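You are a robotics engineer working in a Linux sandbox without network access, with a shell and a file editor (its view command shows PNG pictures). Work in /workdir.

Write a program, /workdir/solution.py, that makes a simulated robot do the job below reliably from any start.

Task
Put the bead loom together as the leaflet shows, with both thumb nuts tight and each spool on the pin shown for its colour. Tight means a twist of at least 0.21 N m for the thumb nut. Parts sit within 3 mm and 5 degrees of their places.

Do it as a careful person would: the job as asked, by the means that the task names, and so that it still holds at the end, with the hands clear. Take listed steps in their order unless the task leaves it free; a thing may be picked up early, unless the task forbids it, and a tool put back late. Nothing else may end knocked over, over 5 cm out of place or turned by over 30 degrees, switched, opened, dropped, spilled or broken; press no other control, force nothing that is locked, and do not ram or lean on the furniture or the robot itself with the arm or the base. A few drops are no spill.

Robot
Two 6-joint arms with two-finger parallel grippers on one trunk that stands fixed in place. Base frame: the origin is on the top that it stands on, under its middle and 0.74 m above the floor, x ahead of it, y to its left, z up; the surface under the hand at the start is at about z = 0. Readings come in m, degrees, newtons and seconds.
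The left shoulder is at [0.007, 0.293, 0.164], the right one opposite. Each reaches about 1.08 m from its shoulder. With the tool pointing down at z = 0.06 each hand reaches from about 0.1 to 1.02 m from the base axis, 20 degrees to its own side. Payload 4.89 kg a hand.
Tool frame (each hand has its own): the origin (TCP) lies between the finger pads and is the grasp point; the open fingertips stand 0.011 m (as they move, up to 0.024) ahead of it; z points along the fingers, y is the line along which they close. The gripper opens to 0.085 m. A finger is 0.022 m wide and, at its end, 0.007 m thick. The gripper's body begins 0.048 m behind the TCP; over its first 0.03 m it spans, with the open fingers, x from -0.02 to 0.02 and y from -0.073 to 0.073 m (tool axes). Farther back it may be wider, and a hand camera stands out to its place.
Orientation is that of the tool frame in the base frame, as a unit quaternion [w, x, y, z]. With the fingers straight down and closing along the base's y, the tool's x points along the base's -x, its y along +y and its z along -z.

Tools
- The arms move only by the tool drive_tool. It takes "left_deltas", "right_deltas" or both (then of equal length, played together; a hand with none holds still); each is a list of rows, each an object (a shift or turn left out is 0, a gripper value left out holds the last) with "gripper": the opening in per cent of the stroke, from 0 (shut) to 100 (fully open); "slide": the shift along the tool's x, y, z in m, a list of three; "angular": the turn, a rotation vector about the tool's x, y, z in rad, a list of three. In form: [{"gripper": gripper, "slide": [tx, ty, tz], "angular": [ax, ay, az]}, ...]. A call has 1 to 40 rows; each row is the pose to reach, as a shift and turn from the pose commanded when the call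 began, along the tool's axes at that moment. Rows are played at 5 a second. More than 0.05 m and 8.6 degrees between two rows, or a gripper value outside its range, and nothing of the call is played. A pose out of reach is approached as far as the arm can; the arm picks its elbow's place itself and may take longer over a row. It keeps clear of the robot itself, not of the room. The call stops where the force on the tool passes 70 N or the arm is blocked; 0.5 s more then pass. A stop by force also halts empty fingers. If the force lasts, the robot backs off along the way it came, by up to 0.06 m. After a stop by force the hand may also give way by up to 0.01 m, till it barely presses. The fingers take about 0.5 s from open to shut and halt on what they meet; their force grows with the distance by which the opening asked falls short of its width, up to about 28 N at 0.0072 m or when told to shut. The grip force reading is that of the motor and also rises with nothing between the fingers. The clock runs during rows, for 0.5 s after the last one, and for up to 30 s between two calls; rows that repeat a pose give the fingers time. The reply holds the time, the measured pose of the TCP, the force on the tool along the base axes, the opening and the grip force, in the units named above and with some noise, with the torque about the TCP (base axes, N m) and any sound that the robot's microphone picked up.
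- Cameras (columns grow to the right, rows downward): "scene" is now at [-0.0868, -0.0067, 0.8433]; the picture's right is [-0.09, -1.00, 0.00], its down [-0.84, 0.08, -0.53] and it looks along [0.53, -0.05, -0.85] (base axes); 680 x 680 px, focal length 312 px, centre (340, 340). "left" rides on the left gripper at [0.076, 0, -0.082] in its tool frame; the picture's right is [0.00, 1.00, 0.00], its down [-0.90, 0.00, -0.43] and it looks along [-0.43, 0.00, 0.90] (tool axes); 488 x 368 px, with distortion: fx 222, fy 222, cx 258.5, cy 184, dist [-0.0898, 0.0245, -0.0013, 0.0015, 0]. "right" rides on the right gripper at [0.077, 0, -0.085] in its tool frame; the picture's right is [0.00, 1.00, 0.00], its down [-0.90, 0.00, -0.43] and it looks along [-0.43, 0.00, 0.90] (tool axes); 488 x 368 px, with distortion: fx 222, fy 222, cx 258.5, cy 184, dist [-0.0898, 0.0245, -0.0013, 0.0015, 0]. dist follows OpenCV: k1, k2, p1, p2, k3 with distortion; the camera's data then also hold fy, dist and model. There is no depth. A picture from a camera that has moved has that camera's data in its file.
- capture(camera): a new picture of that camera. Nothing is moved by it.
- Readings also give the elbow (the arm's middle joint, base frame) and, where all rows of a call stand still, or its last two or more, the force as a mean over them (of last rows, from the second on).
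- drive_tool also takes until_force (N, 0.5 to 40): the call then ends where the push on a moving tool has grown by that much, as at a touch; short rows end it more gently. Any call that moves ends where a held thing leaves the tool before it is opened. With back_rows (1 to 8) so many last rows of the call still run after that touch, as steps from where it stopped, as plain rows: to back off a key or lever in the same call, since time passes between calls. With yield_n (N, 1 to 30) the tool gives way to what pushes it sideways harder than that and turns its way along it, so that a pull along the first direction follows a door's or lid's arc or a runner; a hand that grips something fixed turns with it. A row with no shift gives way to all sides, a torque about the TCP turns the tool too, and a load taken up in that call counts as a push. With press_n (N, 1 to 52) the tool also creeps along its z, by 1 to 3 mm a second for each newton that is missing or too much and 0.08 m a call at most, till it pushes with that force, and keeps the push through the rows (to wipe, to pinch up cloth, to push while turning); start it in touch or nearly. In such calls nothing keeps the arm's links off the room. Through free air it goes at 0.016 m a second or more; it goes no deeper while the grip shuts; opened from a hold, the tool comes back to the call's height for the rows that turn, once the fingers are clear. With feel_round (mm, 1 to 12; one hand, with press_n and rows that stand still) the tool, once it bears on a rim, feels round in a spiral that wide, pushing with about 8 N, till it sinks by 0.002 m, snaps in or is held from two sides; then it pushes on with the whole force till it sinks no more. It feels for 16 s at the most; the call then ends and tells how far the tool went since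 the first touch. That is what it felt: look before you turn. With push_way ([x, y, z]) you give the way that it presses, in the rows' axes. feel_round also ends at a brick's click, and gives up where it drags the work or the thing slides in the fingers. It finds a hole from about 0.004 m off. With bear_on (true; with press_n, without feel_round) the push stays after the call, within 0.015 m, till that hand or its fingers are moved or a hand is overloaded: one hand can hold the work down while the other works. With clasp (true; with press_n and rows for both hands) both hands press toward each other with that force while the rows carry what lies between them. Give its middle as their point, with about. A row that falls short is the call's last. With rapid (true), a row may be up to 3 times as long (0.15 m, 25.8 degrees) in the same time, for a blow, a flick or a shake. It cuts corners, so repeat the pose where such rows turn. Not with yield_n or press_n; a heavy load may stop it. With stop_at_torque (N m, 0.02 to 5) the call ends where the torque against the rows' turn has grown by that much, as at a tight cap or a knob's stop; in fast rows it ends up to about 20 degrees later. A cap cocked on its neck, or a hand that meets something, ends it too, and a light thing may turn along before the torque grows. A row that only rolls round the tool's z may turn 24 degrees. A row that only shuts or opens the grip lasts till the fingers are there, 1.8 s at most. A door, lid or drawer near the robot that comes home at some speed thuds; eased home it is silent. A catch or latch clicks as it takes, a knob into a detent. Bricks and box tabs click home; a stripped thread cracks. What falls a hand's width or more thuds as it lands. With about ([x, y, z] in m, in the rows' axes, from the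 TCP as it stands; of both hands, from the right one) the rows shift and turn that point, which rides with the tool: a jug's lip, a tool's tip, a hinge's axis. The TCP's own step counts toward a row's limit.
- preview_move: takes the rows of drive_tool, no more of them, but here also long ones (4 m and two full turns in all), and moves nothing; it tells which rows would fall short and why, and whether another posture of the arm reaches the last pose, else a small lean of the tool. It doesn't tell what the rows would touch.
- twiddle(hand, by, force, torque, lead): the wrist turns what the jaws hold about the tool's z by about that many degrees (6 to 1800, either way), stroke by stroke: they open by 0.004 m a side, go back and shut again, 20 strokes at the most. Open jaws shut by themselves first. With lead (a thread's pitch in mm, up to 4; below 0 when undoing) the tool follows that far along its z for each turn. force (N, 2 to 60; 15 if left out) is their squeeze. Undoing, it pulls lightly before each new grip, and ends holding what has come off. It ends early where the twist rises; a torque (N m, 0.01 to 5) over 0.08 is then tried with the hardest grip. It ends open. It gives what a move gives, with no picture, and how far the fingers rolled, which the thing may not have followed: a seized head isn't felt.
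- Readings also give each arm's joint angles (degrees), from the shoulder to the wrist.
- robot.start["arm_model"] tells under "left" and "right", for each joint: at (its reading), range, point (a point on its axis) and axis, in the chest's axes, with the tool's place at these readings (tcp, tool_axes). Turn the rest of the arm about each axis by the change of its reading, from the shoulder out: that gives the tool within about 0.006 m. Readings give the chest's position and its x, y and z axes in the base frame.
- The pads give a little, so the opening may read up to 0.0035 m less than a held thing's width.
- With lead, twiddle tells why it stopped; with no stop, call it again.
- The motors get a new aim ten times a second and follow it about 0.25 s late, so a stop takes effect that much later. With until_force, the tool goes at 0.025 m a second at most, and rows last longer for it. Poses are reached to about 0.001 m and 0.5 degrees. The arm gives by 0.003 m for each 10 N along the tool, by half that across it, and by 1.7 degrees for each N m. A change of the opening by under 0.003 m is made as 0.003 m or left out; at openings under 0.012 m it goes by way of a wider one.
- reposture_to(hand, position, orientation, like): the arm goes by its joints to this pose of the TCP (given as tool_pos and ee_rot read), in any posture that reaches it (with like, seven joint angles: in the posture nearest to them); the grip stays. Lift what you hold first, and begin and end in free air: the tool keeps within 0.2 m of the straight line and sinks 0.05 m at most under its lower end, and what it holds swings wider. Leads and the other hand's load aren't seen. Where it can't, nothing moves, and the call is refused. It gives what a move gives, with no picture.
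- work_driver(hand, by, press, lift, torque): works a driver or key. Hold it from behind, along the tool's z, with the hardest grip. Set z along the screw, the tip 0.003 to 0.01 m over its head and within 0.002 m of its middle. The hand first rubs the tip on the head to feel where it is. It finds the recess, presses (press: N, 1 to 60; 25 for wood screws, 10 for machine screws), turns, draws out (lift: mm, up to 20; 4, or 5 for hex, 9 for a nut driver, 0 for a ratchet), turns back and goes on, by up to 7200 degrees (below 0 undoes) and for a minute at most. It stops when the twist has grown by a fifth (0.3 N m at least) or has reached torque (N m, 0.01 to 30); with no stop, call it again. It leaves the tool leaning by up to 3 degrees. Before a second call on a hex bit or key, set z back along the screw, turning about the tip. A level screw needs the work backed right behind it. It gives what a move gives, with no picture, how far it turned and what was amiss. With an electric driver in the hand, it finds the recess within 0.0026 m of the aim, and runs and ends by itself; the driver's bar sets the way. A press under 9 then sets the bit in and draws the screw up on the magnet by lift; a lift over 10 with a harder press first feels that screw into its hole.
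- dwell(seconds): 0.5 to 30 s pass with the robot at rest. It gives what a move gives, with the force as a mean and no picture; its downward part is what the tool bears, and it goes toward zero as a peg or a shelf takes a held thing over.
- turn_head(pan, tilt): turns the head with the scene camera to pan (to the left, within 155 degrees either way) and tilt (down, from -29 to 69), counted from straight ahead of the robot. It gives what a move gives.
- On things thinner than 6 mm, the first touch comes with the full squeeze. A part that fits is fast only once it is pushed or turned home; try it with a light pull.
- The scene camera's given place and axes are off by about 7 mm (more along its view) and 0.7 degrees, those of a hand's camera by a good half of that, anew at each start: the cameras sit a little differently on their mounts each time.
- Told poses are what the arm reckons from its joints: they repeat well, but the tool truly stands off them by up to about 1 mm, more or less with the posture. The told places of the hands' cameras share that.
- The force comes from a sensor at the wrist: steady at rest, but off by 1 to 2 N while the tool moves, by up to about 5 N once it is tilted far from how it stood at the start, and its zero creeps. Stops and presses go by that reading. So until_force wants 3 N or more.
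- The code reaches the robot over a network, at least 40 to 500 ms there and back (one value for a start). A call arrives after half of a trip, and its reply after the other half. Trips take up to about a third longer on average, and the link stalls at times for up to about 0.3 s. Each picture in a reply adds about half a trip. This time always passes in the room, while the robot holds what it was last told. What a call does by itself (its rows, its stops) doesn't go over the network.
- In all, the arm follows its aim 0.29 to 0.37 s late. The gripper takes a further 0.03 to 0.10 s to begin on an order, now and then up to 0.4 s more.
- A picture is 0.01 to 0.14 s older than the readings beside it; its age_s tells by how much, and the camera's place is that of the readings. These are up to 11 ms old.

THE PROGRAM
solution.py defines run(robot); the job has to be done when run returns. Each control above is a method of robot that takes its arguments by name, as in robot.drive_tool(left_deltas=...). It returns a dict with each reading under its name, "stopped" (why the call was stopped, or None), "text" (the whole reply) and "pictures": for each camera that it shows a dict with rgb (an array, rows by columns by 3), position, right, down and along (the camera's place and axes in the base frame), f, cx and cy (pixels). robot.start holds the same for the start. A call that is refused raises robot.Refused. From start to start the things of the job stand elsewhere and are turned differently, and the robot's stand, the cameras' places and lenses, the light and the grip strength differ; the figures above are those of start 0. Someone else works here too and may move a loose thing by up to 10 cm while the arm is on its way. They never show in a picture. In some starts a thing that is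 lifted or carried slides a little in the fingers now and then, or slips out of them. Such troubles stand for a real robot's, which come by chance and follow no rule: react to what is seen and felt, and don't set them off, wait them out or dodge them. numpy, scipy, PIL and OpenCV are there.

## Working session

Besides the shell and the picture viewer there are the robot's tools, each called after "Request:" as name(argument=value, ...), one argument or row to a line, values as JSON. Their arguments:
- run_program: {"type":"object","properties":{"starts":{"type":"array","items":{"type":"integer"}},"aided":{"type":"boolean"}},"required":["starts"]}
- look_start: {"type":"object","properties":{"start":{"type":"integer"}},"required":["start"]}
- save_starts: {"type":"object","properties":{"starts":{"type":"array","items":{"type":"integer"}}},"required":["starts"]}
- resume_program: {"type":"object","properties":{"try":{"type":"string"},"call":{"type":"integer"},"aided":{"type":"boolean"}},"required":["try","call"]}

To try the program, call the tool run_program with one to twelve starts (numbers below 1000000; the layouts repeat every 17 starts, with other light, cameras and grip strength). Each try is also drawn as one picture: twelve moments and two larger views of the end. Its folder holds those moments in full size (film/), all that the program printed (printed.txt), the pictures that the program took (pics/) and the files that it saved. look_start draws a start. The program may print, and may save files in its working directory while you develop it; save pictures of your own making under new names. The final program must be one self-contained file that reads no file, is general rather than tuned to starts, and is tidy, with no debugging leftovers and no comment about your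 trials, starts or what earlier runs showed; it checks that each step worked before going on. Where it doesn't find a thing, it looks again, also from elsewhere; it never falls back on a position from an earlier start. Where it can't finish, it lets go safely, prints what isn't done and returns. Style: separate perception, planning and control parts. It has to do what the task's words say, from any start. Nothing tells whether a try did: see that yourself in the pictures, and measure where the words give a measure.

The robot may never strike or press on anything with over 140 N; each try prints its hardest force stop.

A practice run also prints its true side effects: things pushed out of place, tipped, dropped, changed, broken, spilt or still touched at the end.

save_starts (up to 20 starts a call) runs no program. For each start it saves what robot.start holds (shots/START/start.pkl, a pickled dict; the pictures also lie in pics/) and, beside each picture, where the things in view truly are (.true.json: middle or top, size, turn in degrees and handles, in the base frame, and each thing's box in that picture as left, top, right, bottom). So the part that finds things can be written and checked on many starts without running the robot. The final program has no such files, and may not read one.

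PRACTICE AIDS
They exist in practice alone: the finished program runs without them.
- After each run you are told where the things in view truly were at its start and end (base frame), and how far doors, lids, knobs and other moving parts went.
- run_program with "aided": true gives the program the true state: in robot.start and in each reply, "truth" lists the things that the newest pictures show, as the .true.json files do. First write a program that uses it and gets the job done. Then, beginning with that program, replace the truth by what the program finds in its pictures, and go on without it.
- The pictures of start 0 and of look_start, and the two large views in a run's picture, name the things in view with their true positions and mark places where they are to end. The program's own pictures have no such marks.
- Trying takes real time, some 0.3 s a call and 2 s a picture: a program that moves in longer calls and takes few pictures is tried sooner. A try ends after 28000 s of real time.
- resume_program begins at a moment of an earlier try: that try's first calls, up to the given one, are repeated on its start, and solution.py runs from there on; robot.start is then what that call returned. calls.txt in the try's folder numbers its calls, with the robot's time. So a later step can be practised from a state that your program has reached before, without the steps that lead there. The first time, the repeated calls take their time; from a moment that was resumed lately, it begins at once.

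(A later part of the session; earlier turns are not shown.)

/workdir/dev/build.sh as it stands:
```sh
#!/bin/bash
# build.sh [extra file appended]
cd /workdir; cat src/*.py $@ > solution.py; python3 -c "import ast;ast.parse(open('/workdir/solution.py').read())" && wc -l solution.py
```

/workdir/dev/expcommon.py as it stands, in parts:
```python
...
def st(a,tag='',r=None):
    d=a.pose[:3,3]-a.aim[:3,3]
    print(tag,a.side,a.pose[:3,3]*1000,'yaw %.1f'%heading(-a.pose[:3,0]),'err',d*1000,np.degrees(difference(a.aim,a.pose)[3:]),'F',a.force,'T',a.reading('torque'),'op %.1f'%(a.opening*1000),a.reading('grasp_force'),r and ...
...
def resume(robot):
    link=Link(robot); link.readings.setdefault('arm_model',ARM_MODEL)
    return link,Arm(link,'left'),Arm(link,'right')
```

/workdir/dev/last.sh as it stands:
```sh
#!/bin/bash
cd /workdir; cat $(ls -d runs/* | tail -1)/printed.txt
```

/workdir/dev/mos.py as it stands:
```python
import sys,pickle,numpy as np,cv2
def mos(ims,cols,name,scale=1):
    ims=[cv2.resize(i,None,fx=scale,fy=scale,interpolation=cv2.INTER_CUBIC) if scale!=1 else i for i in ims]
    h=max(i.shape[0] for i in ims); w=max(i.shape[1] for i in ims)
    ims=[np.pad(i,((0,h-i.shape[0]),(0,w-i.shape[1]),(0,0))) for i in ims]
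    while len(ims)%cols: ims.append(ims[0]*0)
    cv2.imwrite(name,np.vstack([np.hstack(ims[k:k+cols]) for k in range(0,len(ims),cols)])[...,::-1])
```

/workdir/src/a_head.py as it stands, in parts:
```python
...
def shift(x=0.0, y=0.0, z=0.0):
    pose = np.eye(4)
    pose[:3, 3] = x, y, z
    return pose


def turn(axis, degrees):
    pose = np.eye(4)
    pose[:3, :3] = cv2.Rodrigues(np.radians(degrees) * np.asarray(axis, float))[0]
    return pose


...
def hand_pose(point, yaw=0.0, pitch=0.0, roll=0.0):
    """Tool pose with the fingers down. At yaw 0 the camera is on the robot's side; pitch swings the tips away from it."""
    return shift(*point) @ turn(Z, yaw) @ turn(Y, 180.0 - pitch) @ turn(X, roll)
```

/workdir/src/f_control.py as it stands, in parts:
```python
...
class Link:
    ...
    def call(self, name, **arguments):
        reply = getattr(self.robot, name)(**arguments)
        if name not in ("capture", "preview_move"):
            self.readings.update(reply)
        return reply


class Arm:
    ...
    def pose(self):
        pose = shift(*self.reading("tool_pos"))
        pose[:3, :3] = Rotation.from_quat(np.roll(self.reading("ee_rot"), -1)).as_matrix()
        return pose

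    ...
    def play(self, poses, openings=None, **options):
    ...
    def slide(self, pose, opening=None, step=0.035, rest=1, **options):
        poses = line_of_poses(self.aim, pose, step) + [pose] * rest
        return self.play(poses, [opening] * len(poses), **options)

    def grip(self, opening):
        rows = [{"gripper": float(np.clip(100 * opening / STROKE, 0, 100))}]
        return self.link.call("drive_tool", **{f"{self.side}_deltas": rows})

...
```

```bash
cd /workdir; cat dev/lib.py dev/expcommon.py | cut -c1-260; cat dev/exp2.py dev/exp3.py
```

```text
import sys,glob,pickle,json,time,os
sys.path.insert(0,'/workdir/dev')
from mos import mos
for f in sorted(glob.glob('/workdir/src/*.py')): exec(compile(open(f).read(),f,'exec'))
np.set_printoptions(precision=4,suppress=True,linewidth=200)
def qpose(p,q):
    T=shift(*p); T[:3,:3]=Rotation.from_quat([q[1],q[2],q[3],q[0]]).as_matrix(); return T
def overlay(view,outlines,S=3,crop=None,flip=True,gain=1.0):
    im=cv2.resize(np.clip(view.image*gain,0,255).astype(np.uint8),None,fx=S,fy=S,interpolation=cv2.INTER_CUBIC)
    allp=[]
    for o in outlines:
        if o.view is not view: continue
        px=view.project(carry(o.body.pose,o.points)); allp.append(px); m=o.misses()
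        for p,q,e in zip(px,o.quality,m):
            cv2.circle(im,tuple(np.round(((p+.5)*S-.5)*8).astype(int)),8,(0,255,0) if q>.4 and abs(e)<1.3 else (255,0,255),-1,cv2.LINE_AA,3)
    if crop and allp:
        a=np.concatenate(allp); c=(a.max(0)+a.min(0))/2*S
        x0=int(np.clip(c[0]-crop[0]/2,0,im.shape[1]-crop[0])); y0=int(np.clip(c[1]-crop[1]/2,0,im.shape[0]-crop[1]))
        im=im[y0:y0+crop[1],x0:x0+crop[0]]
    elif crop: im=im[:crop[1],:crop[0]]
    return np.ascontiguousarray(im[::-1,::-1]) if flip else im
def ortho(view,T,us,vs,S=8,gain=1.3,grid=10):
    """image of plane z=0 of T; us, vs ranges in mm"""
    u=np.arange(us[0],us[1],1/S); v=np.arange(vs[1],vs[0],-1/S)
    U,V=np.meshgrid(u,v); P=carry(T,np.stack([U,V,0*U],-1)*MM)
    px=view.project(P).astype(np.float32)
    im=np.clip(255*(np.clip(cv2.remap(view.image,px[...,0],px[...,1],cv2.INTER_CUBIC),0,255)/255)**(1/gain),0,255).astype(np.uint8)
    ov=im.copy()
    for a in range(int(np.ceil(us[0]/grid))*grid,int(us[1])+1,grid):
        x=int(round((a-us[0])*S)); cv2.line(ov,(x,0),(x,im.shape[0]),(0,255,255),1); cv2.putText(im,str(a),(x+2,12),0,.42,(0,0,255),1);cv2.putText(ov,str(a),(x+2,12),0,.42,(0,0,255),1)
    for a in range(int(np.ceil(vs[0]/grid))*grid,int(vs[1])+1,grid):
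        y=int(round((vs[1]-a)*S)); cv2.line(ov,(0,y),(im.shape[1],y),(0,255,255),1); cv2.putText(im,str(a),(2,y-2),0,.42,(0,0,255),1);cv2.putText(ov,str(a),(2,y-2),0,.42,(0,0,255),1)
    return cv2.addWeighted(im,.6,ov,.4,0)
def show(T): return f"({T[0,3]*1000:.2f},{T[1,3]*1000:.2f},{T[2,3]*1000:.2f}) yaw {heading(T[:3,0]):.2f} tilt {angle_between(T[:3,2],Z):.2f}"
def showm(m):
    d=difference(np.eye(4),m.correction); return f"{d[:3]*1000} mm {np.degrees(d[3:])} deg"

import pickle
np.set_printoptions(precision=2,suppress=True,linewidth=200)
def show(T): return f"({T[0,3]*1000:.2f},{T[1,3]*1000:.2f},{T[2,3]*1000:.2f}) yaw {heading(T[:3,0]):.2f} tilt {angle_between(T[:3,2],Z):.2f}"
def st(a,tag='',r=None):
    d=a.pose[:3,3]-a.aim[:3,3]
    print(tag,a.side,a.pose[:3,3]*1000,'yaw %.1f'%heading(-a.pose[:3,0]),'err',d*1000,np.degrees(difference(a.aim,a.pose)[3:]),'F',a.force,'T',a.reading('torque'),'op %.1f'%(a.opening*1000),a.reading('grasp_force'),r and r['stopped'] and r['stopped'][:90], r a
def truth(link,side,name):
    r=link.call('capture',camera=side)
    return [(t['centre'],t['yaw'],t['tilt']) for t in r['truth'] if t['name']==name]
def eye(target,dist,yaw,pitch):
    T=hand_pose((0,0,0),yaw,pitch); C=T@CAMERA_IN_TOOL
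    return shift(*(np.array(target)-dist*C[:3,2]-C[:3,3]))@T
REST=spread((8,8,.2),(.1,.1,5))

ARM_MODEL={'left': {'at': [29.55, 9.25, 0.0, 92.87, 102.16, 90.02, 29.59], 'range': [[-170.0, 170.0], [-95.0, 112.0], [0.0, 0.0], [2.0, 164.0], [-66.0, 273.0], [-170.0, 170.0], [-175.0, 175.0]], 'point': [[0.06, 0.42, 0.0], [-0.0081, 0.3, 0.0], [-0.0081, 0.3, 
def resume(robot):
    link=Link(robot); link.readings.setdefault('arm_model',ARM_MODEL)
    return link,Arm(link,'left'),Arm(link,'right')
def run(robot):
    link=Link(robot); L,R=Arm(link,'left'),Arm(link,'right')
    bed=Body('bed',flat_pose(.222,-.025,0,-82)); board=Body('board',flat_pose(.295,.29,0,-90)); fr=Body('frame',flat_pose(.335,.222,.009,0)); nut=Body('nut',flat_pose(.251,.201,.009))
    L.slide(hand_pose((.35,.05,.28)))
    V=[]
    for t,d,yaw in (((.25,.1,0),.3,0),((.25,.05,0),.28,80),((.25,.15,0),.28,-80),((.25,.15,0),.21,0)):
        L.slide(eye(t,d,yaw,-5)); V.append(L.look())
    o=fit(V,[(bed,REST),(board,REST),(fr,REST),(nut,REST)],[],[L.mount],reaches=(12,10,6,4,2.5,1.5,1.5))
    print(show(bed.pose),show(fr.pose),show(nut.pose),difference(np.eye(4),L.mount.correction)*1000,support(o))
    g=shift(7*MM,-38*MM,66.5*MM)@hand_pose((0,0,0),0)
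    L.slide(shift(0,0,.05)@fr.pose@g,0.085); v=L.look()
    o=fit([v],[(fr,REST)],[bed,board,nut]); print('frame',show(fr.pose),support(o))
    L.slide(shift(0,0,.035)@fr.pose@g,0.034)
    r=L.slide(fr.pose@g,step=.005,until_force=6); st(L,'at frame',r)
    r=L.grip(0); st(L,'grip',r)
    held=inverse(L.pose)@fr.pose
    r=L.slide(shift(0,0,.07)@L.aim,step=.015); st(L,'lift',r)
    seat=turn(Z,180)@shift(FRAME_X*MM,0,BED_TOP*MM)
    r=L.slide(shift(0,0,.06)@bed.pose@seat@inverse(held),step=.025)
    r=L.slide(shift(0,0,.026)@bed.pose@seat@inverse(held),step=.015); st(L,'hover',r)
    v=L.look(); fr.pose=L.pose@held
    o=fit([v],[(bed,spread((2,2,.2),(.1,.1,.5))),(fr,spread((3,1,3),(1,3,1)))],[board,nut])
    print('bed',show(bed.pose),'held change',difference(L.pose@held,fr.pose)*[1e3,1e3,1e3,57,57,57],support([a for a in o if a.body is bed]),support([a for a in o if a.body is fr]))
    held=inverse(L.pose)@fr.pose
    goal=bed.pose@seat@inverse(held)
    r=L.slide(shift(0,0,.021)@goal,step=.003); st(L,'pre',r)
    r=L.slide(shift(0,0,-.002)@goal,step=.002,until_force=5); st(L,'in',r); print('left',(L.pose[2,3]-goal[2,3])*1000)
    r=L.grip(.034); st(L,'rel',r)
    L.slide(shift(0,0,.06)@L.aim,step=.015); v=L.look(); fr.pose=bed.pose@seat
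    o=fit([v],[(bed,spread((2,2,.2),(.1,.1,.5))),(fr,spread(3,3))],[board,nut]); print('seated',show(inverse(bed.pose)@fr.pose),show(bed.pose))
    g=hand_pose((0,0,(6+23.8)*MM),0); nut.pose=flat_pose(*nut.place,20)
    L.slide(shift(0,0,.12)@nut.pose@g,.085)
    L.slide(shift(0,0,.04)@nut.pose@g,.06); v=L.look()
    o=fit([v],[(nut,REST)],[bed,board,fr]); print('nut',show(nut.pose),support(o))
    L.slide(shift(0,0,.02)@nut.pose@g,.042)
    r=L.slide(nut.pose@g,step=.004,until_force=6); st(L,'at nut',r)
    r=L.grip(0); st(L,'grip',r)
    held=inverse(L.pose)@nut.pose
    L.slide(shift(0,0,.10)@L.aim,step=.02)
    seat=shift(-STUD_X*MM,0,STUD_TOP*MM)@turn(Z,180)
    L.slide(shift(0,0,.08)@bed.pose@seat@inverse(held),step=.025)
    r=L.slide(shift(0,0,.008)@bed.pose@seat@inverse(held),step=.015); st(L,'hover',r)
    v=L.look(); nut.pose=L.pose@held
    o=fit([v],[(bed,spread((2,2,.2),(.1,.1,.5))),(nut,spread((1,1,1),(1,2,.1)))],[board,fr])
    print('bed',show(bed.pose),'held change',difference(L.pose@held,nut.pose)*[1e3,1e3,1e3,57,57,57],support([a for a in o if a.body is bed]),support([a for a in o if a.body is nut]))
    goal=bed.pose@seat@inverse(held)
    r=L.slide(shift(0,0,.002)@goal,step=.003); st(L,'pre',r)
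    r=L.slide(shift(0,0,-.012)@goal,step=.001,until_force=4); st(L,'in',r); print('nut bottom below stud top',(goal[2,3]-L.pose[2,3])*1000)
    print(truth(link,'left','thumb nut'))
    base=L.aim
    for k in range(3):
        r=L.play([L.aim@turn(Z,a) for a in (5,10,15,15)],stop_at_torque=.15); st(L,'turn',r)
        print(truth(link,'left','thumb nut'))
    print(r['text'])
def run(robot):
    link,L,R=resume(robot)
    def tr():
        r=link.call('capture',camera='left')
        print('   ',[(t['name'][:9],t['centre'],t['yaw'],t['tilt']) for t in r['truth'] if t['name'] in('thumb nut','loom bed','end frame') and t['centre'][1]>-.1])
        return [t for t in r['truth'] if t['name']=='thumb nut' and t['centre'][1]>-.1][0]
    p=L.pose[:3,3].copy()
    L.grip(.036); L.slide(shift(0,0,.04)@L.aim,step=.01); tr()
    L.slide(hand_pose(p+(0,0,.04),7.5)); mid=hand_pose(p+(0,0,.002),7.5); r=L.slide(mid,step=.005,until_force=5); st(L,'down',r)
    A=16
    L.slide(mid@turn(Z,-A))
    for k in range(30):
        poses=[];ops=[]
        for j in range(3):
            a,b=mid@turn(Z,-A),mid@turn(Z,A)
            poses+=[a,a,a,mid,b,b,b,b,b,mid,a]; ops+=[0,0,0,0,0,0,0,.036,.036,.036,.036]
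        r=L.play(poses,ops,stop_at_torque=.12); st(L,f'{k}',r); t=tr()
        if r['stopped']: break
        mid[2,3]=t['centre'][2]-.008+.008+.0238
    print(r['text'][-300:])
```

View /workdir/start0/pics/000_scene.png

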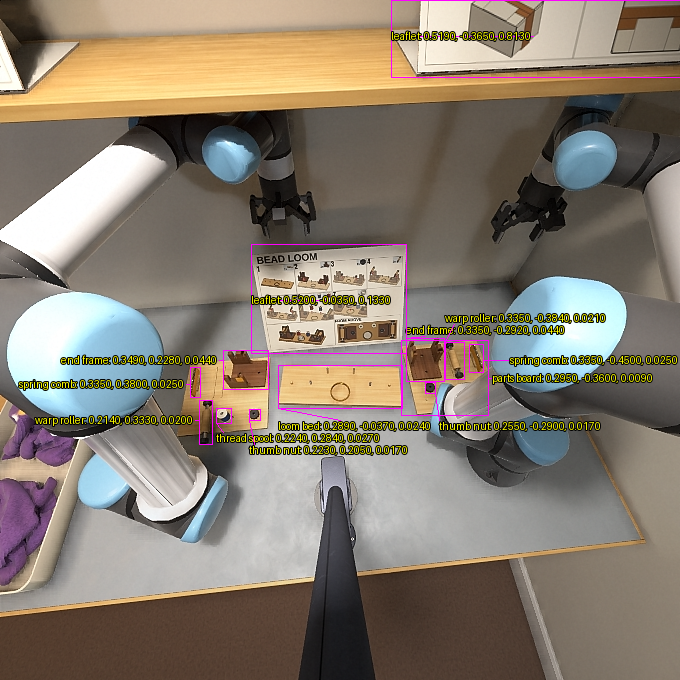

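```bash
cd /workdir; ls runs runs/006_start1 runs/006_start1/* shots/1 shots/1/pics | head -80; tail -12 runs/006_start1/printed.txt | cut -c1-400; tail -3 runs/006_start1/calls.txt | cut -c1-200; python3 -c "
import json;d=json.load(open('/workdir/shots/1/pics/000_scene.true.json'));
for t in d if isinstance(d,list) else d['things']: print(t)"
```

```text
runs/006_start1/calls.txt
runs/006_start1/film.png
runs/006_start1/printed.txt
runs/006_start1/solution.py

runs:
002_start1
003_start1
004_start1
005_start1
006_start1

runs/006_start1:
calls.txt
film
film.png
pics
printed.txt
solution.py

runs/006_start1/film:
00_0s.png
01_19s.png
02_30s.png
03_47s.png
04_67s.png
05_90s.png
06_118s.png
07_137s.png
08_166s.png
09_204s.png
10_243s.png
11_287s.png

runs/006_start1/pics:
049_left.json
049_left.png
056_left.json
056_left.png
059_left.json
059_left.png
062_left.json
062_left.png
065_left.json
065_left.png
068_left.json
068_left.png
071_left.json
071_left.png
074_left.json
074_left.png
077_left.json
077_left.png
080_left.json
080_left.png
083_left.json
083_left.png
086_left.json
086_left.png
089_left.json
089_left.png
091_left.json
091_left.png
094_left.json
094_left.png
096_left.json
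096_left.png
099_left.json
099_left.png
101_left.json
101_left.png
104_left.json
104_left.png
106_left.json
106_left.png
109_left.json
109_left.png
111_left.json
111_left.png
114_left.json
    [('loom bed', [0.223, -0.027, 0.024], -82.0, 0), ('end frame', [0.207, 0.088, 0.053], 99.0, 0), ('thumb nut', [0.211, 0.057, 0.037], 125.0, 0)]
20 left [211.7  57.7  60.5] yaw 23.5 err [ 0.  -0.3 -0.3] [-0.04 -0.36 -0.04] F [-0.1 -0.1 -0.3] T [0.01, -0.02, -0.01] op 36.7 0.1 None 
    [('loom bed', [0.223, -0.026, 0.024], -82.0, 0), ('end frame', [0.206, 0.088, 0.053], 99.0, 0), ('thumb nut', [0.211, 0.058, 0.036], 29.0, 0)]
21 left [211.4  57.7  59.5] yaw 23.7 err [-0.3 -0.3 -0.3] [ 0.18 -0.31 -0.15] F [-0.4 -0.1  0. ] T [-0.01, -0.07, -0.01] op 36.0 0.1 None 
    [('loom bed', [0.223, -0.027, 0.024], -82.0, 0), ('end frame', [0.206, 0.087, 0.053], 99.0, 0), ('thumb nut', [0.211, 0.057, 0.036], -67.0, 0)]
22 left [211.5  57.2  59.5] yaw 2.6 err [-0.2 -0.8 -0.3] [ 0.35 -0.34  0.06] F [-0.6 -0.3  0.1] T [0.08, -0.07, -0.11] op 27.9 32.7 stopped in row 17 (left hand): the torque grew by the amount asked; the commanded pose is  
    [('loom bed', [0.223, -0.027, 0.024], -82.0, 0), ('end frame', [0.206, 0.087, 0.053], 99.0, 0), ('thumb nut', [0.211, 0.057, 0.036], -119.0, 0)]
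288, -0.3729, 0.577]
left joints allow a turn about the tool's z of: [220.0, -120.0]
chest position: [-0.0002, 0.0001, 0.164]
chest axes: [[1.0, 0.0, 0.0], [0.0, 1.0, 0.0], [0.0, 0.0, 1.0]]
stopped in row 17 (left hand): the torque grew by the amount asked; the commanded pose is now the measured one
85 281.3 s capture
86 286.4 s drive_tool
87 286.6 s capture
{'name': 'loom bed', 'centre': [0.222, -0.025, 0.024], 'size': [0.344, 0.12, 0.048], 'yaw': -82.0, 'tilt': 0, 'foot_top_z': [0.0, 0.048], 'box': [302, 335, 442, 487]}
{'name': 'end frame', 'centre': [0.335, 0.222, 0.044], 'size': [0.1, 0.088, 0.07], 'yaw': 0.0, 'tilt': 0, 'foot_top_z': [0.009, 0.079], 'box': [143, 417, 271, 535]}
{'name': 'warp roller', 'centre': [0.335, 0.314, 0.021], 'size': [0.024, 0.114, 0.024], 'yaw': -90.0, 'tilt': 5, 'foot_top_z': [0.008, 0.034], 'box': [109, 522, 223, 573]}
{'name': 'spring comb', 'centre': [0.335, 0.38, 0.025], 'size': [0.006, 0.083, 0.031], 'yaw': -90.0, 'tilt': 0, 'foot_top_z': [0.009, 0.04], 'box': [84, 568, 169, 618]}
{'name': 'thread spool', 'centre': [0.243, 0.338, 0.027], 'size': [0.027, 0.026, 0.036], 'yaw': -112.0, 'tilt': 0, 'foot_top_z': [0.009, 0.045], 'box': [221, 557, 255, 609]}
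{'name': 'end frame', 'centre': [0.335, -0.292, 0.044], 'size': [0.1, 0.088, 0.07], 'yaw': 0.0, 'tilt': 0, 'foot_top_z': [0.009, 0.079], 'box': [327, 256, 403, 324]}
{'name': 'warp roller', 'centre': [0.335, -0.384, 0.021], 'size': [0.024, 0.114, 0.024], 'yaw': -90.0, 'tilt': 5, 'foot_top_z': [0.008, 0.034], 'box': [353, 270, 417, 292]}
{'name': 'spring comb', 'centre': [0.335, -0.45, 0.025], 'size': [0.006, 0.083, 0.031], 'yaw': -90.0, 'tilt': 0, 'foot_top_z': [0.009, 0.04], 'box': [372, 255, 417, 277]}
{'name': 'thread spool', 'centre': [0.25, -0.321, 0.027], 'size': [0.027, 0.026, 0.036], 'yaw': -50.0, 'tilt': 0, 'foot_top_z': [0.009, 0.045], 'box': [412, 285, 431, 313]}
{'name': 'bead dish', 'centre': [0.229, -0.422, 0.019], 'size': [0.048, 0.048, 0.02], 'yaw': -90.0, 'tilt': 0, 'foot_top_z': [0.009, 0.029], 'box': [434, 271, 463, 293]}
{'name': 'thumb nut', 'centre': [0.251, 0.201, 0.017], 'size': [0.028, 0.028, 0.016], 'yaw': 166.0, 'tilt': 0, 'foot_top_z': [0.009, 0.025], 'box': [278, 485, 304, 510]}
{'name': 'thumb nut', 'centre': [0.202, -0.264, 0.017], 'size': [0.028, 0.028, 0.016], 'yaw': 121.0, 'tilt': 0, 'foot_top_z': [0.009, 0.025], 'box': [433, 315, 451, 331]}
{'name': 'leaflet', 'centre': [0.525, -0.035, 0.133], 'size': [0.42, 0.193, 0.265], 'yaw': -90.0, 'tilt': 0, 'foot_top_z': [0.0, 0.265], 'box': [11, 146, 302, 462]}
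{'name': 'parts board', 'centre': [0.295, -0.36, 0.009], 'size': [0.24, 0.22, 0.017], 'yaw': -90.0, 'tilt': 0, 'foot_top_z': [0.0, 0.017], 'box': [314, 269, 473, 341]}
{'name': 'parts board', 'centre': [0.295, 0.29, 0.009], 'size': [0.24, 0.22, 0.017], 'yaw': -90.0, 'tilt': 0, 'foot_top_z': [0.0, 0.017], 'box': [44, 461, 338, 680]}
```

```bash
cd /workdir; cat > dev/exp4.py <<'EOF'
def run(robot):
    link,L,R=resume(robot)
    def tr():
        r=link.call('capture',camera='left')
        print('   ',[(t['name'][:9],t['centre'],t['yaw'],t['tilt']) for t in r['truth'] if t['name'] in('thumb nut','loom bed','end frame') and t['centre'][1]>-.1])
        return r
    st(L,'start')
    p=L.pose[:3,3].copy()
    L.grip(.036); 
    mid=hand_pose(p,7.5)
    for k in range(4):
        r=L.slide(mid@turn(Z,-14),rest=2); st(L,'back',r)
        r=L.grip(0); st(L,'grip',r)
        r=L.play([L.aim]*4,press_n=12); st(L,'press',r)
        L.aim=shift(0,0,L.pose[2,3]-L.aim[2,3])@L.aim
        r=L.play([L.aim@turn(Z,a) for a in range(1,29)],stop_at_torque=.33,press_n=12); st(L,'turn',r)
        print(r['text'][-400:])
        r2=link.call('dwell',seconds=1); st(L,'dwell',r2)
        t=tr()
        L.grip(.036); 
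        if r['stopped']: break
    print(t['truth'])
    print([k for k in t])
EOF
dev/build.sh dev/expcommon.py dev/exp4.py
```

```text
670 solution.py
```

Request:
resume_program(
  try="006_start1",
  call=87,
  aided=true,
)

```text
start 1: the program ran to its end; ended at 305 s after 8 calls; force stops 0; side effects: none; picture: runs/007_start1/film.png
truly, at the start (base frame, m): loom bed middle [0.222, -0.025, 0.024], turned -82.0 degrees; end frame middle [0.335, 0.222, 0.044], turned 0.0 degrees; warp roller middle [0.335, 0.314, 0.021], turned -90.0 degrees; spring comb middle [0.335, 0.38, 0.025], turned -90.0 degrees; thread spool middle [0.243, 0.338, 0.027], turned -112.0 degrees; end frame middle [0.335, -0.292, 0.044], turned 0.0 degrees; warp roller middle [0.335, -0.384, 0.021], turned -90.0 degrees; spring comb middle [0.335, -0.45, 0.025], turned -90.0 degrees; thread spool middle [0.25, -0.321, 0.027], turned -50.0 degrees; bead dish middle [0.229, -0.422, 0.019], turned -90.0 degrees; thumb nut middle [0.251, 0.201, 0.017], turned 166.0 degrees; thumb nut middle [0.202, -0.264, 0.017], turned 121.0 degrees; leaflet middle [0.525, -0.035, 0.133], turned -90.0 degrees; parts board middle [0.295, -0.36, 0.009], turned -90.0 degrees; parts board middle [0.295, 0.29, 0.009], turned -90.0 degrees
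truly, at the end (base frame, m): loom bed middle [0.223, -0.027, 0.024], turned -82.0 degrees; end frame middle [0.206, 0.088, 0.053], turned 99.0 degrees; warp roller middle [0.335, 0.314, 0.021], turned -90.0 degrees; spring comb middle [0.335, 0.38, 0.025], turned -90.0 degrees; thread spool middle [0.243, 0.338, 0.027], turned -112.0 degrees; end frame middle [0.335, -0.292, 0.044], turned 0.0 degrees; warp roller middle [0.335, -0.384, 0.021], turned -90.0 degrees; spring comb middle [0.335, -0.45, 0.025], turned -90.0 degrees; thread spool middle [0.25, -0.321, 0.027], turned -50.0 degrees; bead dish middle [0.229, -0.422, 0.019], turned -90.0 degrees; thumb nut middle [0.211, 0.057, 0.036], turned -135.0 degrees; thumb nut middle [0.202, -0.264, 0.017], turned 121.0 degrees; parts board middle [0.295, 0.29, 0.009], turned -90.0 degrees; leaflet middle [0.525, -0.035, 0.133], turned -90.0 degrees; parts board middle [0.295, -0.36, 0.009], turned -90.0 degrees
manded pose is now the measured one
dwell left [211.7  56.9  58.4] yaw -1.0 err [ 0.1 -0.2 -1. ] [ 0.   0.  -0.3] F [-1.6  1.4  1.6] T [0.17, -0.07, -0.09] op 27.2 32.6 None 
    [('loom bed', [0.223, -0.027, 0.024], -82.0, 0), ('end frame', [0.206, 0.088, 0.053], 99.0, 0), ('thumb nut', [0.211, 0.057, 0.036], -135.0, 0)]
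[{'name': 'loom bed', 'centre': [0.223, -0.027, 0.024], 'size': [0.344, 0.12, 0.048], 'yaw': -82.0, 'tilt': 0, 'foot_top_z': [0.0, 0.048]}, {'name': 'end frame', 'centre': [0.206, 0.088, 0.053], 'size': [0.1, 0.088, 0.07], 'yaw': 99.0, 'tilt': 0, 'foot_top_z': [0.018, 0.088]}, {'name': 'warp roller', 'centre': [0.335, 0.314, 0.021], 'size': [0.024, 0.114, 0.024], 'yaw': -90.0, 'tilt': 5, 'foot_top_z': [0.008, 0.034]}, {'name': 'spring comb', 'centre': [0.335, 0.38, 0.025], 'size': [0.006, 0.083, 0.031], 'yaw': -90.0, 'tilt': 0, 'foot_top_z': [0.009, 0.04]}, {'name': 'thread spool', 'centre': [0.243, 0.338, 0.027], 'size': [0.027, 0.026, 0.036], 'yaw': -112.0, 'tilt': 0, 'foot_top_z': [0.009, 0.045]}, {'name': 'end frame', 'centre': [0.335, -0.292, 0.044], 'size': [0.1, 0.088, 0.07], 'yaw': 0.0, 'tilt': 0, 'foot_top_z': [0.009, 0.079]}, {'name': 'warp roller', 'centre': [0.335, -0.384, 0.021], 'size': [0.024, 0.114, 0.024], 'yaw': -90.0, 'tilt': 5, 'foot_top_z': [0.008, 0.034]}, {'name': 'spring comb', 'centre': [0.335, -0.45, 0.025], 'size': [0.006, 0.083, 0.031], 'yaw': -90.0, 'tilt': 0, 'foot_top_z': [0.009, 0.04]}, {'name': 'thread spool', 'centre': [0.25, -0.321, 0.027], 'size': [0.027, 0.026, 0.036], 'yaw': -50.0, 'tilt': 0, 'foot_top_z': [0.009, 0.045]}, {'name': 'bead dish', 'centre': [0.229, -0.422, 0.019], 'size': [0.048, 0.048, 0.02], 'yaw': -90.0, 'tilt': 0, 'foot_top_z': [0.009, 0.029]}, {'name': 'thumb nut', 'centre': [0.211, 0.057, 0.036], 'size': [0.028, 0.028, 0.016], 'yaw': -135.0, 'tilt': 0, 'foot_top_z': [0.028, 0.044]}, {'name': 'thumb nut', 'centre': [0.202, -0.264, 0.017], 'size': [0.028, 0.028, 0.016], 'yaw': 121.0, 'tilt': 0, 'foot_top_z': [0.009, 0.025]}, {'name': 'parts board', 'centre': [0.295, 0.29, 0.009], 'size': [0.24, 0.22, 0.017], 'yaw':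 -90.0, 'tilt': 0, 'foot_top_z': [0.0, 0.017]}, {'name': 'leaflet', 'centre': [0.525, -0.035, 0.133], 'size': [0.42, 0.193, 0.265], 'yaw': -90.0, 'tilt': 0, 'foot_top_z': [0.0, 0.265]}, {'name': 'parts board', 'centre': [0.295, -0.36, 0.009], 'size': [0.24, 0.22, 0.017], 'yaw': -90.0, 'tilt': 0, 'foot_top_z': [0.0, 0.017]}]
['stopped', 'text', 'taken', 'truth', 'pictures']
```

```bash
cd /workdir; dev/last.sh | cut -c1-700
```

```text
start left [211.6  57.1  59.6] yaw 3.1 err [0. 0. 0.] [0. 0. 0.] F [-1.4  1.2  0.3] T [-0.06, -0.05, -0.06] op 27.9 32.8 None 
back left [211.5  57.2  59.3] yaw 21.8 err [-0.1  0.1 -0.3] [-0.18 -0.27 -0.29] F [-0.4  0.3  0.2] T [-0.06, -0.05, 0.0] op 36.0 0.1 None 
grip left [211.5  57.1  59.4] yaw 21.8 err [-0.1  0.  -0.2] [-0.07 -0.25 -0.29] F [-0.3  0.2  0.3] T [-0.06, -0.05, -0.02] op 27.5 32.6 None 
press left [211.5  57.1  59.4] yaw 21.8 err [-0.1  0.  -0.2] [-0.18 -0.27 -0.29] F [-2.5  2.9 11.5] T [-0.01, -0.01, 0.0] op 27.5 32.3 None 
turn left [211.8  56.8  58.4] yaw -1.3 err [ 0.2 -0.3 -1. ] [ 0.    0.   -0.07] F [-0.3 -0.5  0.2] T [0.04, -0.13, -0.2] op 27.2 32.7 stopped in row 25 (left hand): the torque grew by the amount asked; the commanded pose is  
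rasp_force: 0.0
right_joint angles: [-24.0, -13.7, 0.0, 102.1, 88.4, 90.0, -24.0]
right_elbow: [-0.0288, -0.3729, 0.577]
left joints allow a turn about the tool's z of: [220.0, -120.0]
chest position: [-0.0002, 0.0001, 0.164]
chest axes: [[1.0, 0.0, 0.0], [0.0, 1.0, 0.0], [0.0, 0.0, 1.0]]
stopped in row 25 (left hand): the torque grew by the amount asked; the commanded pose is now the measured one
dwell left [211.7  56.9  58.4] yaw -1.0 err [ 0.1 -0.2 -1. ] [ 0.   0.  -0.3] F [-1.6  1.4  1.6] T [0.17, -0.07, -0.09] op 27.2 32.6 None 
    [('loom bed', [0.223, -0.027, 0.024], -82.0, 0), ('end frame', [0.206, 0.088, 0.053], 99.0, 0), ('thumb nut', [0.211, 0.057, 0.036], -135.0, 0)]
[{'name': 'loom bed', 'centre': [0.223, -0.027, 0.024], 'size': [0.344, 0.12, 0.048], 'yaw': -82.0, 'tilt': 0, 'foot_top_z': [0.0, 0.048]}, {'name': 'end frame', 'centre': [0.206, 0.088, 0.053], 'size': [0.1, 0.088, 0.07], 'yaw': 99.0, 'tilt': 0, 'foot_top_z': [0.018, 0.088]}, {'name': 'warp roller', 'centre': [0.335, 0.314, 0.021], 'size': [0.024, 0.114, 0.024], 'yaw': -90.0, 'tilt': 5, 'foot_top_z': [0.008, 0.034]}, {'name': 'spring comb', 'centre': [0.335, 0.38, 0.025], 'size': [0.006, 0.083, 0.031], 'yaw': -90.0, 'tilt': 0, 'foot_top_z': [0.009, 0.04]}, {'name': 'thread spool', 'centre': [0.243, 0.338, 0.027], 'size': [0.027, 0.026, 0.036], 'yaw': -112.0, 'tilt': 0, 'foot_top_z': [0.009,
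['stopped', 'text', 'taken', 'truth', 'pictures']
```

```bash
cd /workdir; for d in runs/*; do echo $d $(stat -c %y $d/solution.py | cut -c12-19) $(stat -c %y $d/film.png | cut -c12-19) $(tail -1 $d/calls.txt) $(ls $d/pics | wc -l); done; ls -l --time-style=full-iso dev/*.py | cut -c30-; cat runs/007_start1/calls.txt | tail -12; nproc
```

```text
runs/002_start1 15:14:02 00:00:00 45 45.0 s capture 48
runs/003_start1 15:17:42 00:00:00 80 96.0 s capture 80
runs/004_start1 15:28:08 00:00:00 33 50.8 s drive_tool 6
runs/005_start1 15:31:04 00:00:00 42 64.5 s capture 32
runs/006_start1 15:34:08 00:00:00 87 286.6 s capture 48
runs/007_start1 15:45:34 00:00:00 95 304.6 s drive_tool 4
 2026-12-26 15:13:35.882091526 +0000 dev/base.py
 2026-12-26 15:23:26.443464275 +0000 dev/cal1.py
 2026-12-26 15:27:40.263923447 +0000 dev/exp1.py
 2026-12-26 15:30:45.761055114 +0000 dev/exp2.py
 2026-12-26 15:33:50.489979479 +0000 dev/exp3.py
 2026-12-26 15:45:15.150854130 +0000 dev/exp4.py
 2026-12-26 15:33:50.473061865 +0000 dev/expcommon.py
 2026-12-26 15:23:26.441712565 +0000 dev/lib.py
 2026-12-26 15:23:52.082455297 +0000 dev/meas1.py
 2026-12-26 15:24:19.202931101 +0000 dev/meas2.py
 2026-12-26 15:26:12.467031600 +0000 dev/meas3.py
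 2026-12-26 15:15:31.902542880 +0000 dev/mos.py
84 281.2 s drive_tool
85 281.3 s capture
86 286.4 s drive_tool
87 286.6 s capture
88 287.9 s drive_tool
89 289.7 s drive_tool
90 290.8 s drive_tool
91 292.4 s drive_tool
92 301.6 s drive_tool
93 303.2 s dwell
94 303.4 s capture
95 304.6 s drive_tool
2
```

```bash
cd /workdir; python3 - <<'EOF'
import pickle,numpy as np
np.set_printoptions(precision=4,suppress=True,linewidth=200)
for s in (1,8):
    d=pickle.load(open(f'shots/{s}/start.pkl','rb'))
    print([k for k in d])
    for side in('left','right'):
        m=d['arm_model'][side]
        print(side,m['at'],m['range'])
        for p,a in zip(m['point'],m['axis']): print('  ',p,a)
        print('  ',m['tcp'],m['tool_axes'], d[side+'_elbow'])
for s in range(17):
    d=pickle.load(open(f'shots/{s}/start.pkl','rb'))
    print(s,d['left_tool_pos'],d['right_tool_pos'],d['arm_model']['left']['point'][0],d['arm_model']['right']['point'][0],d['chest position'],d['pictures']['scene']['position'])
EOF
grep -n "preview" -A3 runs/00[34]_start1/printed.txt | cut -c1-900 | head -30
```

```text
['stopped', 'text', 'clock', 'left_tool_pos', 'left_ee_rot', 'left_contact_force', 'left_torque', 'left_opening', 'left_grasp_force', 'left_joint angles', 'left_elbow', 'right_tool_pos', 'right_ee_rot', 'right_contact_force', 'right_torque', 'right_opening', 'right_grasp_force', 'right_joint angles', 'right_elbow', 'chest position', 'chest axes', 'pictures', 'arm_model']
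left [29.55, 9.25, 0.0, 92.87, 102.16, 90.02, 29.59] [[-170.0, 170.0], [-95.0, 112.0], [0.0, 0.0], [2.0, 164.0], [-66.0, 273.0], [-170.0, 170.0], [-175.0, 175.0]]
   [0.06, 0.42, 0.0] [0.0, 0.0, -1.0]
   [-0.0081, 0.3, 0.0] [0.4932, 0.8699, 0.0]
   [-0.0081, 0.3, 0.0] [0.0, 0.0, 0.0]
   [0.1159, 0.3802, 0.4195] [0.4932, 0.8699, 0.0]
   [0.4494, 0.1912, 0.3373] [-0.4932, -0.8699, 0.0]
   [0.3867, 0.0807, 0.3373] [0.8699, -0.4932, 0.0009]
   [0.4738, 0.0314, 0.2374] [-0.001, 0.0001, 1.0]
   [0.474, 0.0314, 0.0953] [[-1.0, -0.0006, -0.001], [-0.0006, 1.0, -0.0001], [0.001, -0.0001, -1.0]] [0.1159, 0.38, 0.584]
right [-24.02, -13.69, 0.0, 102.12, 88.4, 89.99, -24.03] [[-170.0, 170.0], [-95.0, 112.0], [0.0, 0.0], [2.0, 164.0], [-66.0, 273.0], [-170.0, 170.0], [-175.0, 175.0]]
   [0.06, -0.42, 0.0] [0.0, 0.0, 1.0]
   [0.1162, -0.294, 0.0] [0.4071, 0.9134, 0.0]
   [0.1162, -0.294, 0.0] [0.0, 0.0, 0.0]
   [-0.0291, -0.3726, 0.413] [0.4071, 0.9134, 0.0]
   [0.3289, -0.5322, 0.4238] [-0.4071, -0.9134, 0.0]
   [0.3806, -0.4162, 0.4238] [-0.9134, 0.4071, 0.0003]
   [0.4719, -0.4569, 0.3237] [-0.0002, 0.0003, -1.0]
   [0.4718, -0.4568, 0.1817] [[-1.0, -0.0001, 0.0002], [-0.0001, 1.0, 0.0003], [-0.0002, 0.0003, -1.0]] [-0.0288, -0.3729, 0.577]
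['stopped', 'text', 'clock', 'left_tool_pos', 'left_ee_rot', 'left_contact_force', 'left_torque', 'left_opening', 'left_grasp_force', 'left_joint angles', 'left_elbow', 'right_tool_pos', 'right_ee_rot', 'right_contact_force', 'right_torque', 'right_opening', 'right_grasp_force', 'right_joint angles', 'right_elbow', 'chest position', 'chest axes', 'pictures', 'arm_model']
left [35.45, 15.38, 0.0, 80.47, 95.82, 89.96, 35.45] [[-170.0, 170.0], [-95.0, 112.0], [0.0, 0.0], [2.0, 164.0], [-66.0, 273.0], [-170.0, 170.0], [-175.0, 175.0]]
   [0.06, 0.42, 0.0] [0.0, 0.0, -1.0]
   [-0.02, 0.3076, 0.0] [0.58, 0.8146, 0.0]
   [-0.02, 0.3076, 0.0] [0.0, 0.0, 0.0]
   [0.1478, 0.3489, 0.4098] [0.58, 0.8146, 0.0]
   [0.4654, 0.1227, 0.3698] [-0.58, -0.8146, 0.0]
   [0.3918, 0.0193, 0.3698] [0.8146, -0.58, -0.0006]
   [0.4731, -0.0387, 0.2698] [0.0009, 0.0002, 1.0]
   [0.473, -0.0388, 0.1277] [[-1.0, 0.0001, 0.0009], [0.0001, 1.0, -0.0002], [-0.0009, -0.0002, -1.0]] [0.148, 0.3491, 0.574]
right [-94.08, -37.4, 0.0, 121.96, 84.55, 90.01, -94.05] [[-170.0, 170.0], [-95.0, 112.0], [0.0, 0.0], [2.0, 164.0], [-66.0, 273.0], [-170.0, 170.0], [-175.0, 175.0]]
   [0.06, -0.42, 0.0] [0.0, 0.0, 1.0]
   [0.1976, -0.4298, 0.0] [0.9975, -0.0712, 0.0]
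   [0.1976, -0.4298, 0.0] [0.0, 0.0, 0.0]
   [0.0854, -0.163, 0.3377] [0.9975, -0.0712, 0.0]
   [0.0576, -0.5523, 0.3748] [-0.9975, 0.0712, 0.0]
   [0.1843, -0.5613, 0.3748] [0.0712, 0.9975, 0.0002]
   [0.1771, -0.661, 0.2748] [-0.0001, 0.0002, -1.0]
   [0.1771, -0.661, 0.1328] [[-1.0, 0.0006, 0.0001], [0.0006, 1.0, 0.0002], [-0.0001, 0.0002, -1.0]] [0.085, -0.163, 0.5021]
0 [0.5571, 0.0678, 0.3448] [0.4904, -0.4824, 0.3392] [0.06, 0.42, 0.0] [0.06, -0.42, 0.0] [0.0001, 0.0002, 0.1641] [-0.0868 -0.0067  0.8433]
1 [0.4741, 0.0316, 0.2594] [0.472, -0.4567, 0.3457] [0.06, 0.42, 0.0] [0.06, -0.42, 0.0] [-0.0002, 0.0001, 0.164] [-0.0395  0.8063  0.5514]
2 [0.5504, 0.1107, 0.26] [0.4681, -0.3087, 0.3296] [0.06, 0.42, 0.0] [0.06, -0.42, 0.0] [0.0001, 0.0001, 0.164] [-0.0897 -0.0026  0.8402]
3 [0.5422, 0.1436, 0.3114] [0.5132, -0.3824, 0.2906] [0.06, 0.42, 0.0] [0.06, -0.42, 0.0] [-0.0003, -0.0, 0.1638] [-0.0187 -0.0268  1.0531]
4 [0.495, 0.2649, 0.2538] [0.4967, -0.2612, 0.2573] [0.06, 0.42, 0.0] [0.06, -0.42, 0.0] [0.0001, -0.0001, 0.164] [-0.098   0.0084  0.8333]
5 [0.5528, 0.0926, 0.2603] [0.6555, -0.4244, 0.2547] [0.06, 0.42, 0.0] [0.06, -0.42, 0.0] [-0.0, -0.0, 0.164] [0.0441 0.1389 1.044 ]
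6 [0.5609, 0.0053, 0.3028] [0.5286, -0.5317, 0.242] [0.06, 0.42, 0.0] [0.06, -0.42, 0.0] [-0.0002, -0.0001, 0.1641] [-0.0936 -0.0035  0.8365]
7 [0.4731, -0.0399, 0.2513] [0.5131, -0.2818, 0.2718] [0.06, 0.42, 0.0] [0.06, -0.42, 0.0] [-0.0001, -0.0001, 0.164] [-0.0939 -0.0019  0.8364]
8 [0.4732, -0.0387, 0.2918] [0.1772, -0.6609, 0.2968] [0.06, 0.42, 0.0] [0.06, -0.42, 0.0] [-0.0002, -0.0, 0.1641] [-1.2298  1.2518  1.0907]
9 [0.539, 0.1558, 0.3346] [0.5617, -0.3136, 0.2918] [0.06, 0.42, 0.0] [0.06, -0.42, 0.0] [-0.0001, 0.0001, 0.1641] [-0.085  -0.0711  1.046 ]
10 [0.5585, -0.0514, 0.3097] [0.5291, -0.513, 0.2548] [0.06, 0.42, 0.0] [0.06, -0.42, 0.0] [-0.0001, 0.0001, 0.1639] [ 0.0534 -0.2889  1.0494]
11 [0.4745, 0.0057, 0.2871] [0.5493, -0.5592, 0.2954] [0.06, 0.42, 0.0] [0.06, -0.42, 0.0] [0.0001, 0.0, 0.164] [-0.1019 -0.0096  0.8306]
12 [0.4746, -0.0088, 0.2983] [0.4585, -0.4055, 0.3233] [0.06, 0.42, 0.0] [0.06, -0.42, 0.0] [-0.0001, -0.0002, 0.164] [-0.0124 -0.0961  1.0704]
13 [0.5609, -0.0055, 0.3153] [0.517, -0.4748, 0.2945] [0.06, 0.42, 0.0] [0.06, -0.42, 0.0] [0.0001, -0.0001, 0.1639] [-0.0923 -0.003   0.8377]
14 [0.5605, -0.0186, 0.3351] [0.1606, -0.6723, 0.343] [0.06, 0.42, 0.0] [0.06, -0.42, 0.0] [0.0001, 0.0001, 0.164] [-0.095  -0.0098  0.8359]
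15 [0.5599, -0.0391, 0.3049] [0.1456, -0.6627, 0.3032] [0.06, 0.42, 0.0] [0.06, -0.42, 0.0] [0.0001, -0.0001, 0.1641] [-0.096  -0.0089  0.8349]
16 [0.556, 0.0763, 0.2912] [0.4882, -0.2762, 0.2636] [0.06, 0.42, 0.0] [0.06, -0.42, 0.0] [0.0001, 0.0001, 0.1638] [-0.5316  1.2455  1.0066]
```

```bash
cd /workdir; cat runs/004_start1/printed.txt | cut -c1-700 | head -40; cat dev/mos.py
```

```text
left [300.  100.4 199.9] err [ 0.    0.4   0.1   0.11 -0.23 -0.11] F [ 0.5 -0.2  0. ] 0.0853 None
left [300.1 100.3 200. ] err [-0.1   0.3   0.   -0.   -0.11 -0.11] F [ 0.6 -0.1 -0.2] 0.0853 None
left [300.1 100.3 200. ] err [-0.1   0.3   0.   -0.   -0.11 -0.11] F [ 0.9 -0.1  0.1] 0.0853 None
left [300.1 100.3 200. ] err [-0.1   0.3   0.   -0.   -0.11 -0.11] F [ 0.7 -0.3  0.2] 0.0853 None
left [299.7 199.2 199.7] err [ 0.66 -0.54  0.3  -0.06  0.22  0.45] F [0.6 0.  0.2] 0.0853 None
left [299.7 199.2 200. ] err [ 0.66 -0.54  0.   -0.09  0.33  0.45] F [ 0.7 -0.2  0. ] 0.0853 None
left [299.7 199.2 200. ] err [ 0.66 -0.54  0.   -0.09  0.33  0.45] F [ 0.7 -0.2  0.2] 0.0853 None
left [300.4 200.6 199.9] err [-0.65  0.32  0.1   0.06 -0.22 -0.13] F [ 0.3 -0.5  0. ] 0.0853 None
left [300.2  99.6 200. ] err [-0.2  -0.4   0.    0.    0.34  0.  ] F [ 0.1 -0.1  0.1] 0.0853 None
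left [300.2  99.6 199.9] err [-0.2  -0.4   0.1   0.    0.34  0.  ] F [0.2 0.2 0. ] 0.0853 None
left [300.2  99.6 199.9] err [-0.2  -0.4   0.1   0.    0.34  0.  ] F [0.1 0.2 0. ] 0.0853 None
left [300.1  99.6 199.9] err [-0.1  -0.4   0.1  -0.11 -0.23  0.  ] F [ 0.3  0.4 -0.1] 0.0853 None
{'stopped': None, 'text': "right hand would fall short: row 2, 3 (row 2: the arm would meet the robot's body; short by 0.032 m and 0.0 degrees; no clear posture reaches the last pose from here; it does with the tool turned by [-21.0, 21.0, 0.0] degrees about the base axes)", 'right hand would fall short': "row 2, 3 (row 2: the arm would meet the robot's body; short by 0.032 m and 0.0 degrees; no clear posture reaches the last pose from here; it does with the tool turned by [-21.0, 21.0, 0.0] degrees about the base axes)", 'pictures': {}}
[-53.0385 -63.2835 165.5046 102.2087  90.0009 -53.0428]
{'stopped': None, 'text': "right hand would fall short: row 2, 3 (row 2: the arm would meet the robot's body; short by 0.072 m and 0.0 degrees; no clear posture reaches the last pose from here)", 'right hand would fall short': "row 2, 3 (row 2: the arm would meet the robot's body; short by 0.072 m and 0.0 degrees; no clear posture reaches the last pose from here)", 'pictures': {}}
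None
{'stopped': None, 'text': 'right hand would fall short: row 2, 3 (row 2: joint 6 at its end (1 is at the shoulder); short by 0.055 m and 36.0 degrees; another posture of the arm reaches the last pose)', 'right hand would fall short': 'row 2, 3 (row 2: joint 6 at its end (1 is at the shoulder); short by 0.055 m and 36.0 degrees; another posture of the arm reaches the last pose)', 'pictures': {}}
[-34.2226 -24.3795 157.5854 107.6749 106.336  149.4961]
{'stopped': None, 'text': "right hand would fall short: row 2, 3 (row 2: the arm would meet the robot's body; short by 0.032 m and 7.0 degrees; no clear posture reaches the last pose from here; it does with the tool turned by [-13.0, 0.0, 8.0] degrees about the base axes)", 'right hand would fall short': "row 2, 3 (row 2: the arm would meet the robot's body; short by 0.032 m and 7.0 degrees; no clear posture reaches the last pose from here; it does with the tool turned by [-13.0, 0.0, 8.0] degrees about the base axes)", 'pictures': {}}
[-34.2304 -24.3217 157.578  107.7273 106.3376 -30.5118]
left [360.9 -18.7  45.3] err [-0.9   1.3  -0.3  -0.11 -0.23  0.  ] F [-0.1 -0.2  0.5] 0.0853 None
left [359.6 -20.6  11. ] err None F [0.5 0.1 1.2] 0.0853 stopped in row 20 (left hand): the force on the tool changed by as much as was asked; the commanded pose now lies on the row's line, as far along as the tool got
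0.011068685717785421
left [359.6 -20.6  11. ] err None F [ 0.2 -0.1  1.2] 0.0853 None
left [360.5 -19.9  30.6] err [-0.9   0.7   0.4  -0.11  0.    0.  ] F [-0.1 -0.2 -0.6] 0.0853 None
left [360.2 -20.1  44.9] err [-0.2  -0.1   0.1   0.    0.23  0.  ] F [-0.3  0.   0.4] 0.0299 None
left [360.5 -20.3  23.6] err None F [ 0.6 -0.4  1.3] 0.0299 stopped in row 13 (left hand): the force on the tool changed by as much as was asked; the commanded pose now lies on the row's line, as far along as the tool got
0.023763601310899683
left [360.5 -20.3  23.6] err None F [ 0.4 -0.2  0.8] 0.0299 None
clock: 37.9
left_tool_pos: [0.3605, -0.0203, 0.0236]
left_ee_rot: [-0.002, 0.0, 1.0, 0.0]
left_contact_force: [0.6, -0.4, 1.3]
left_torque: [0.06, 0.05, 0.0]
left_opening: 0.0299
left_grasp_force: 0.1
left_joint angles: [41.1, 21.6, 0.0, 116.9, 138.3, 89.9, 41.1]
left_elbow: [0.173, 0.3121, 0.5591]
right_tool_pos: [0.3294, -0.3498, 0.2]
right_ee_rot: [0.0, 0.0, 1.0, 0.0]
import sys,pickle,numpy as np,cv2
def mos(ims,cols,name,scale=1):
    ims=[cv2.resize(i,None,fx=scale,fy=scale,interpolation=cv2.INTER_CUBIC) if scale!=1 else i for i in ims]
    h=max(i.shape[0] for i in ims); w=max(i.shape[1] for i in ims)
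    ims=[np.pad(i,((0,h-i.shape[0]),(0,w-i.shape[1]),(0,0))) for i in ims]
    while len(ims)%cols: ims.append(ims[0]*0)
    cv2.imwrite(name,np.vstack([np.hstack(ims[k:k+cols]) for k in range(0,len(ims),cols)])[...,::-1])
```

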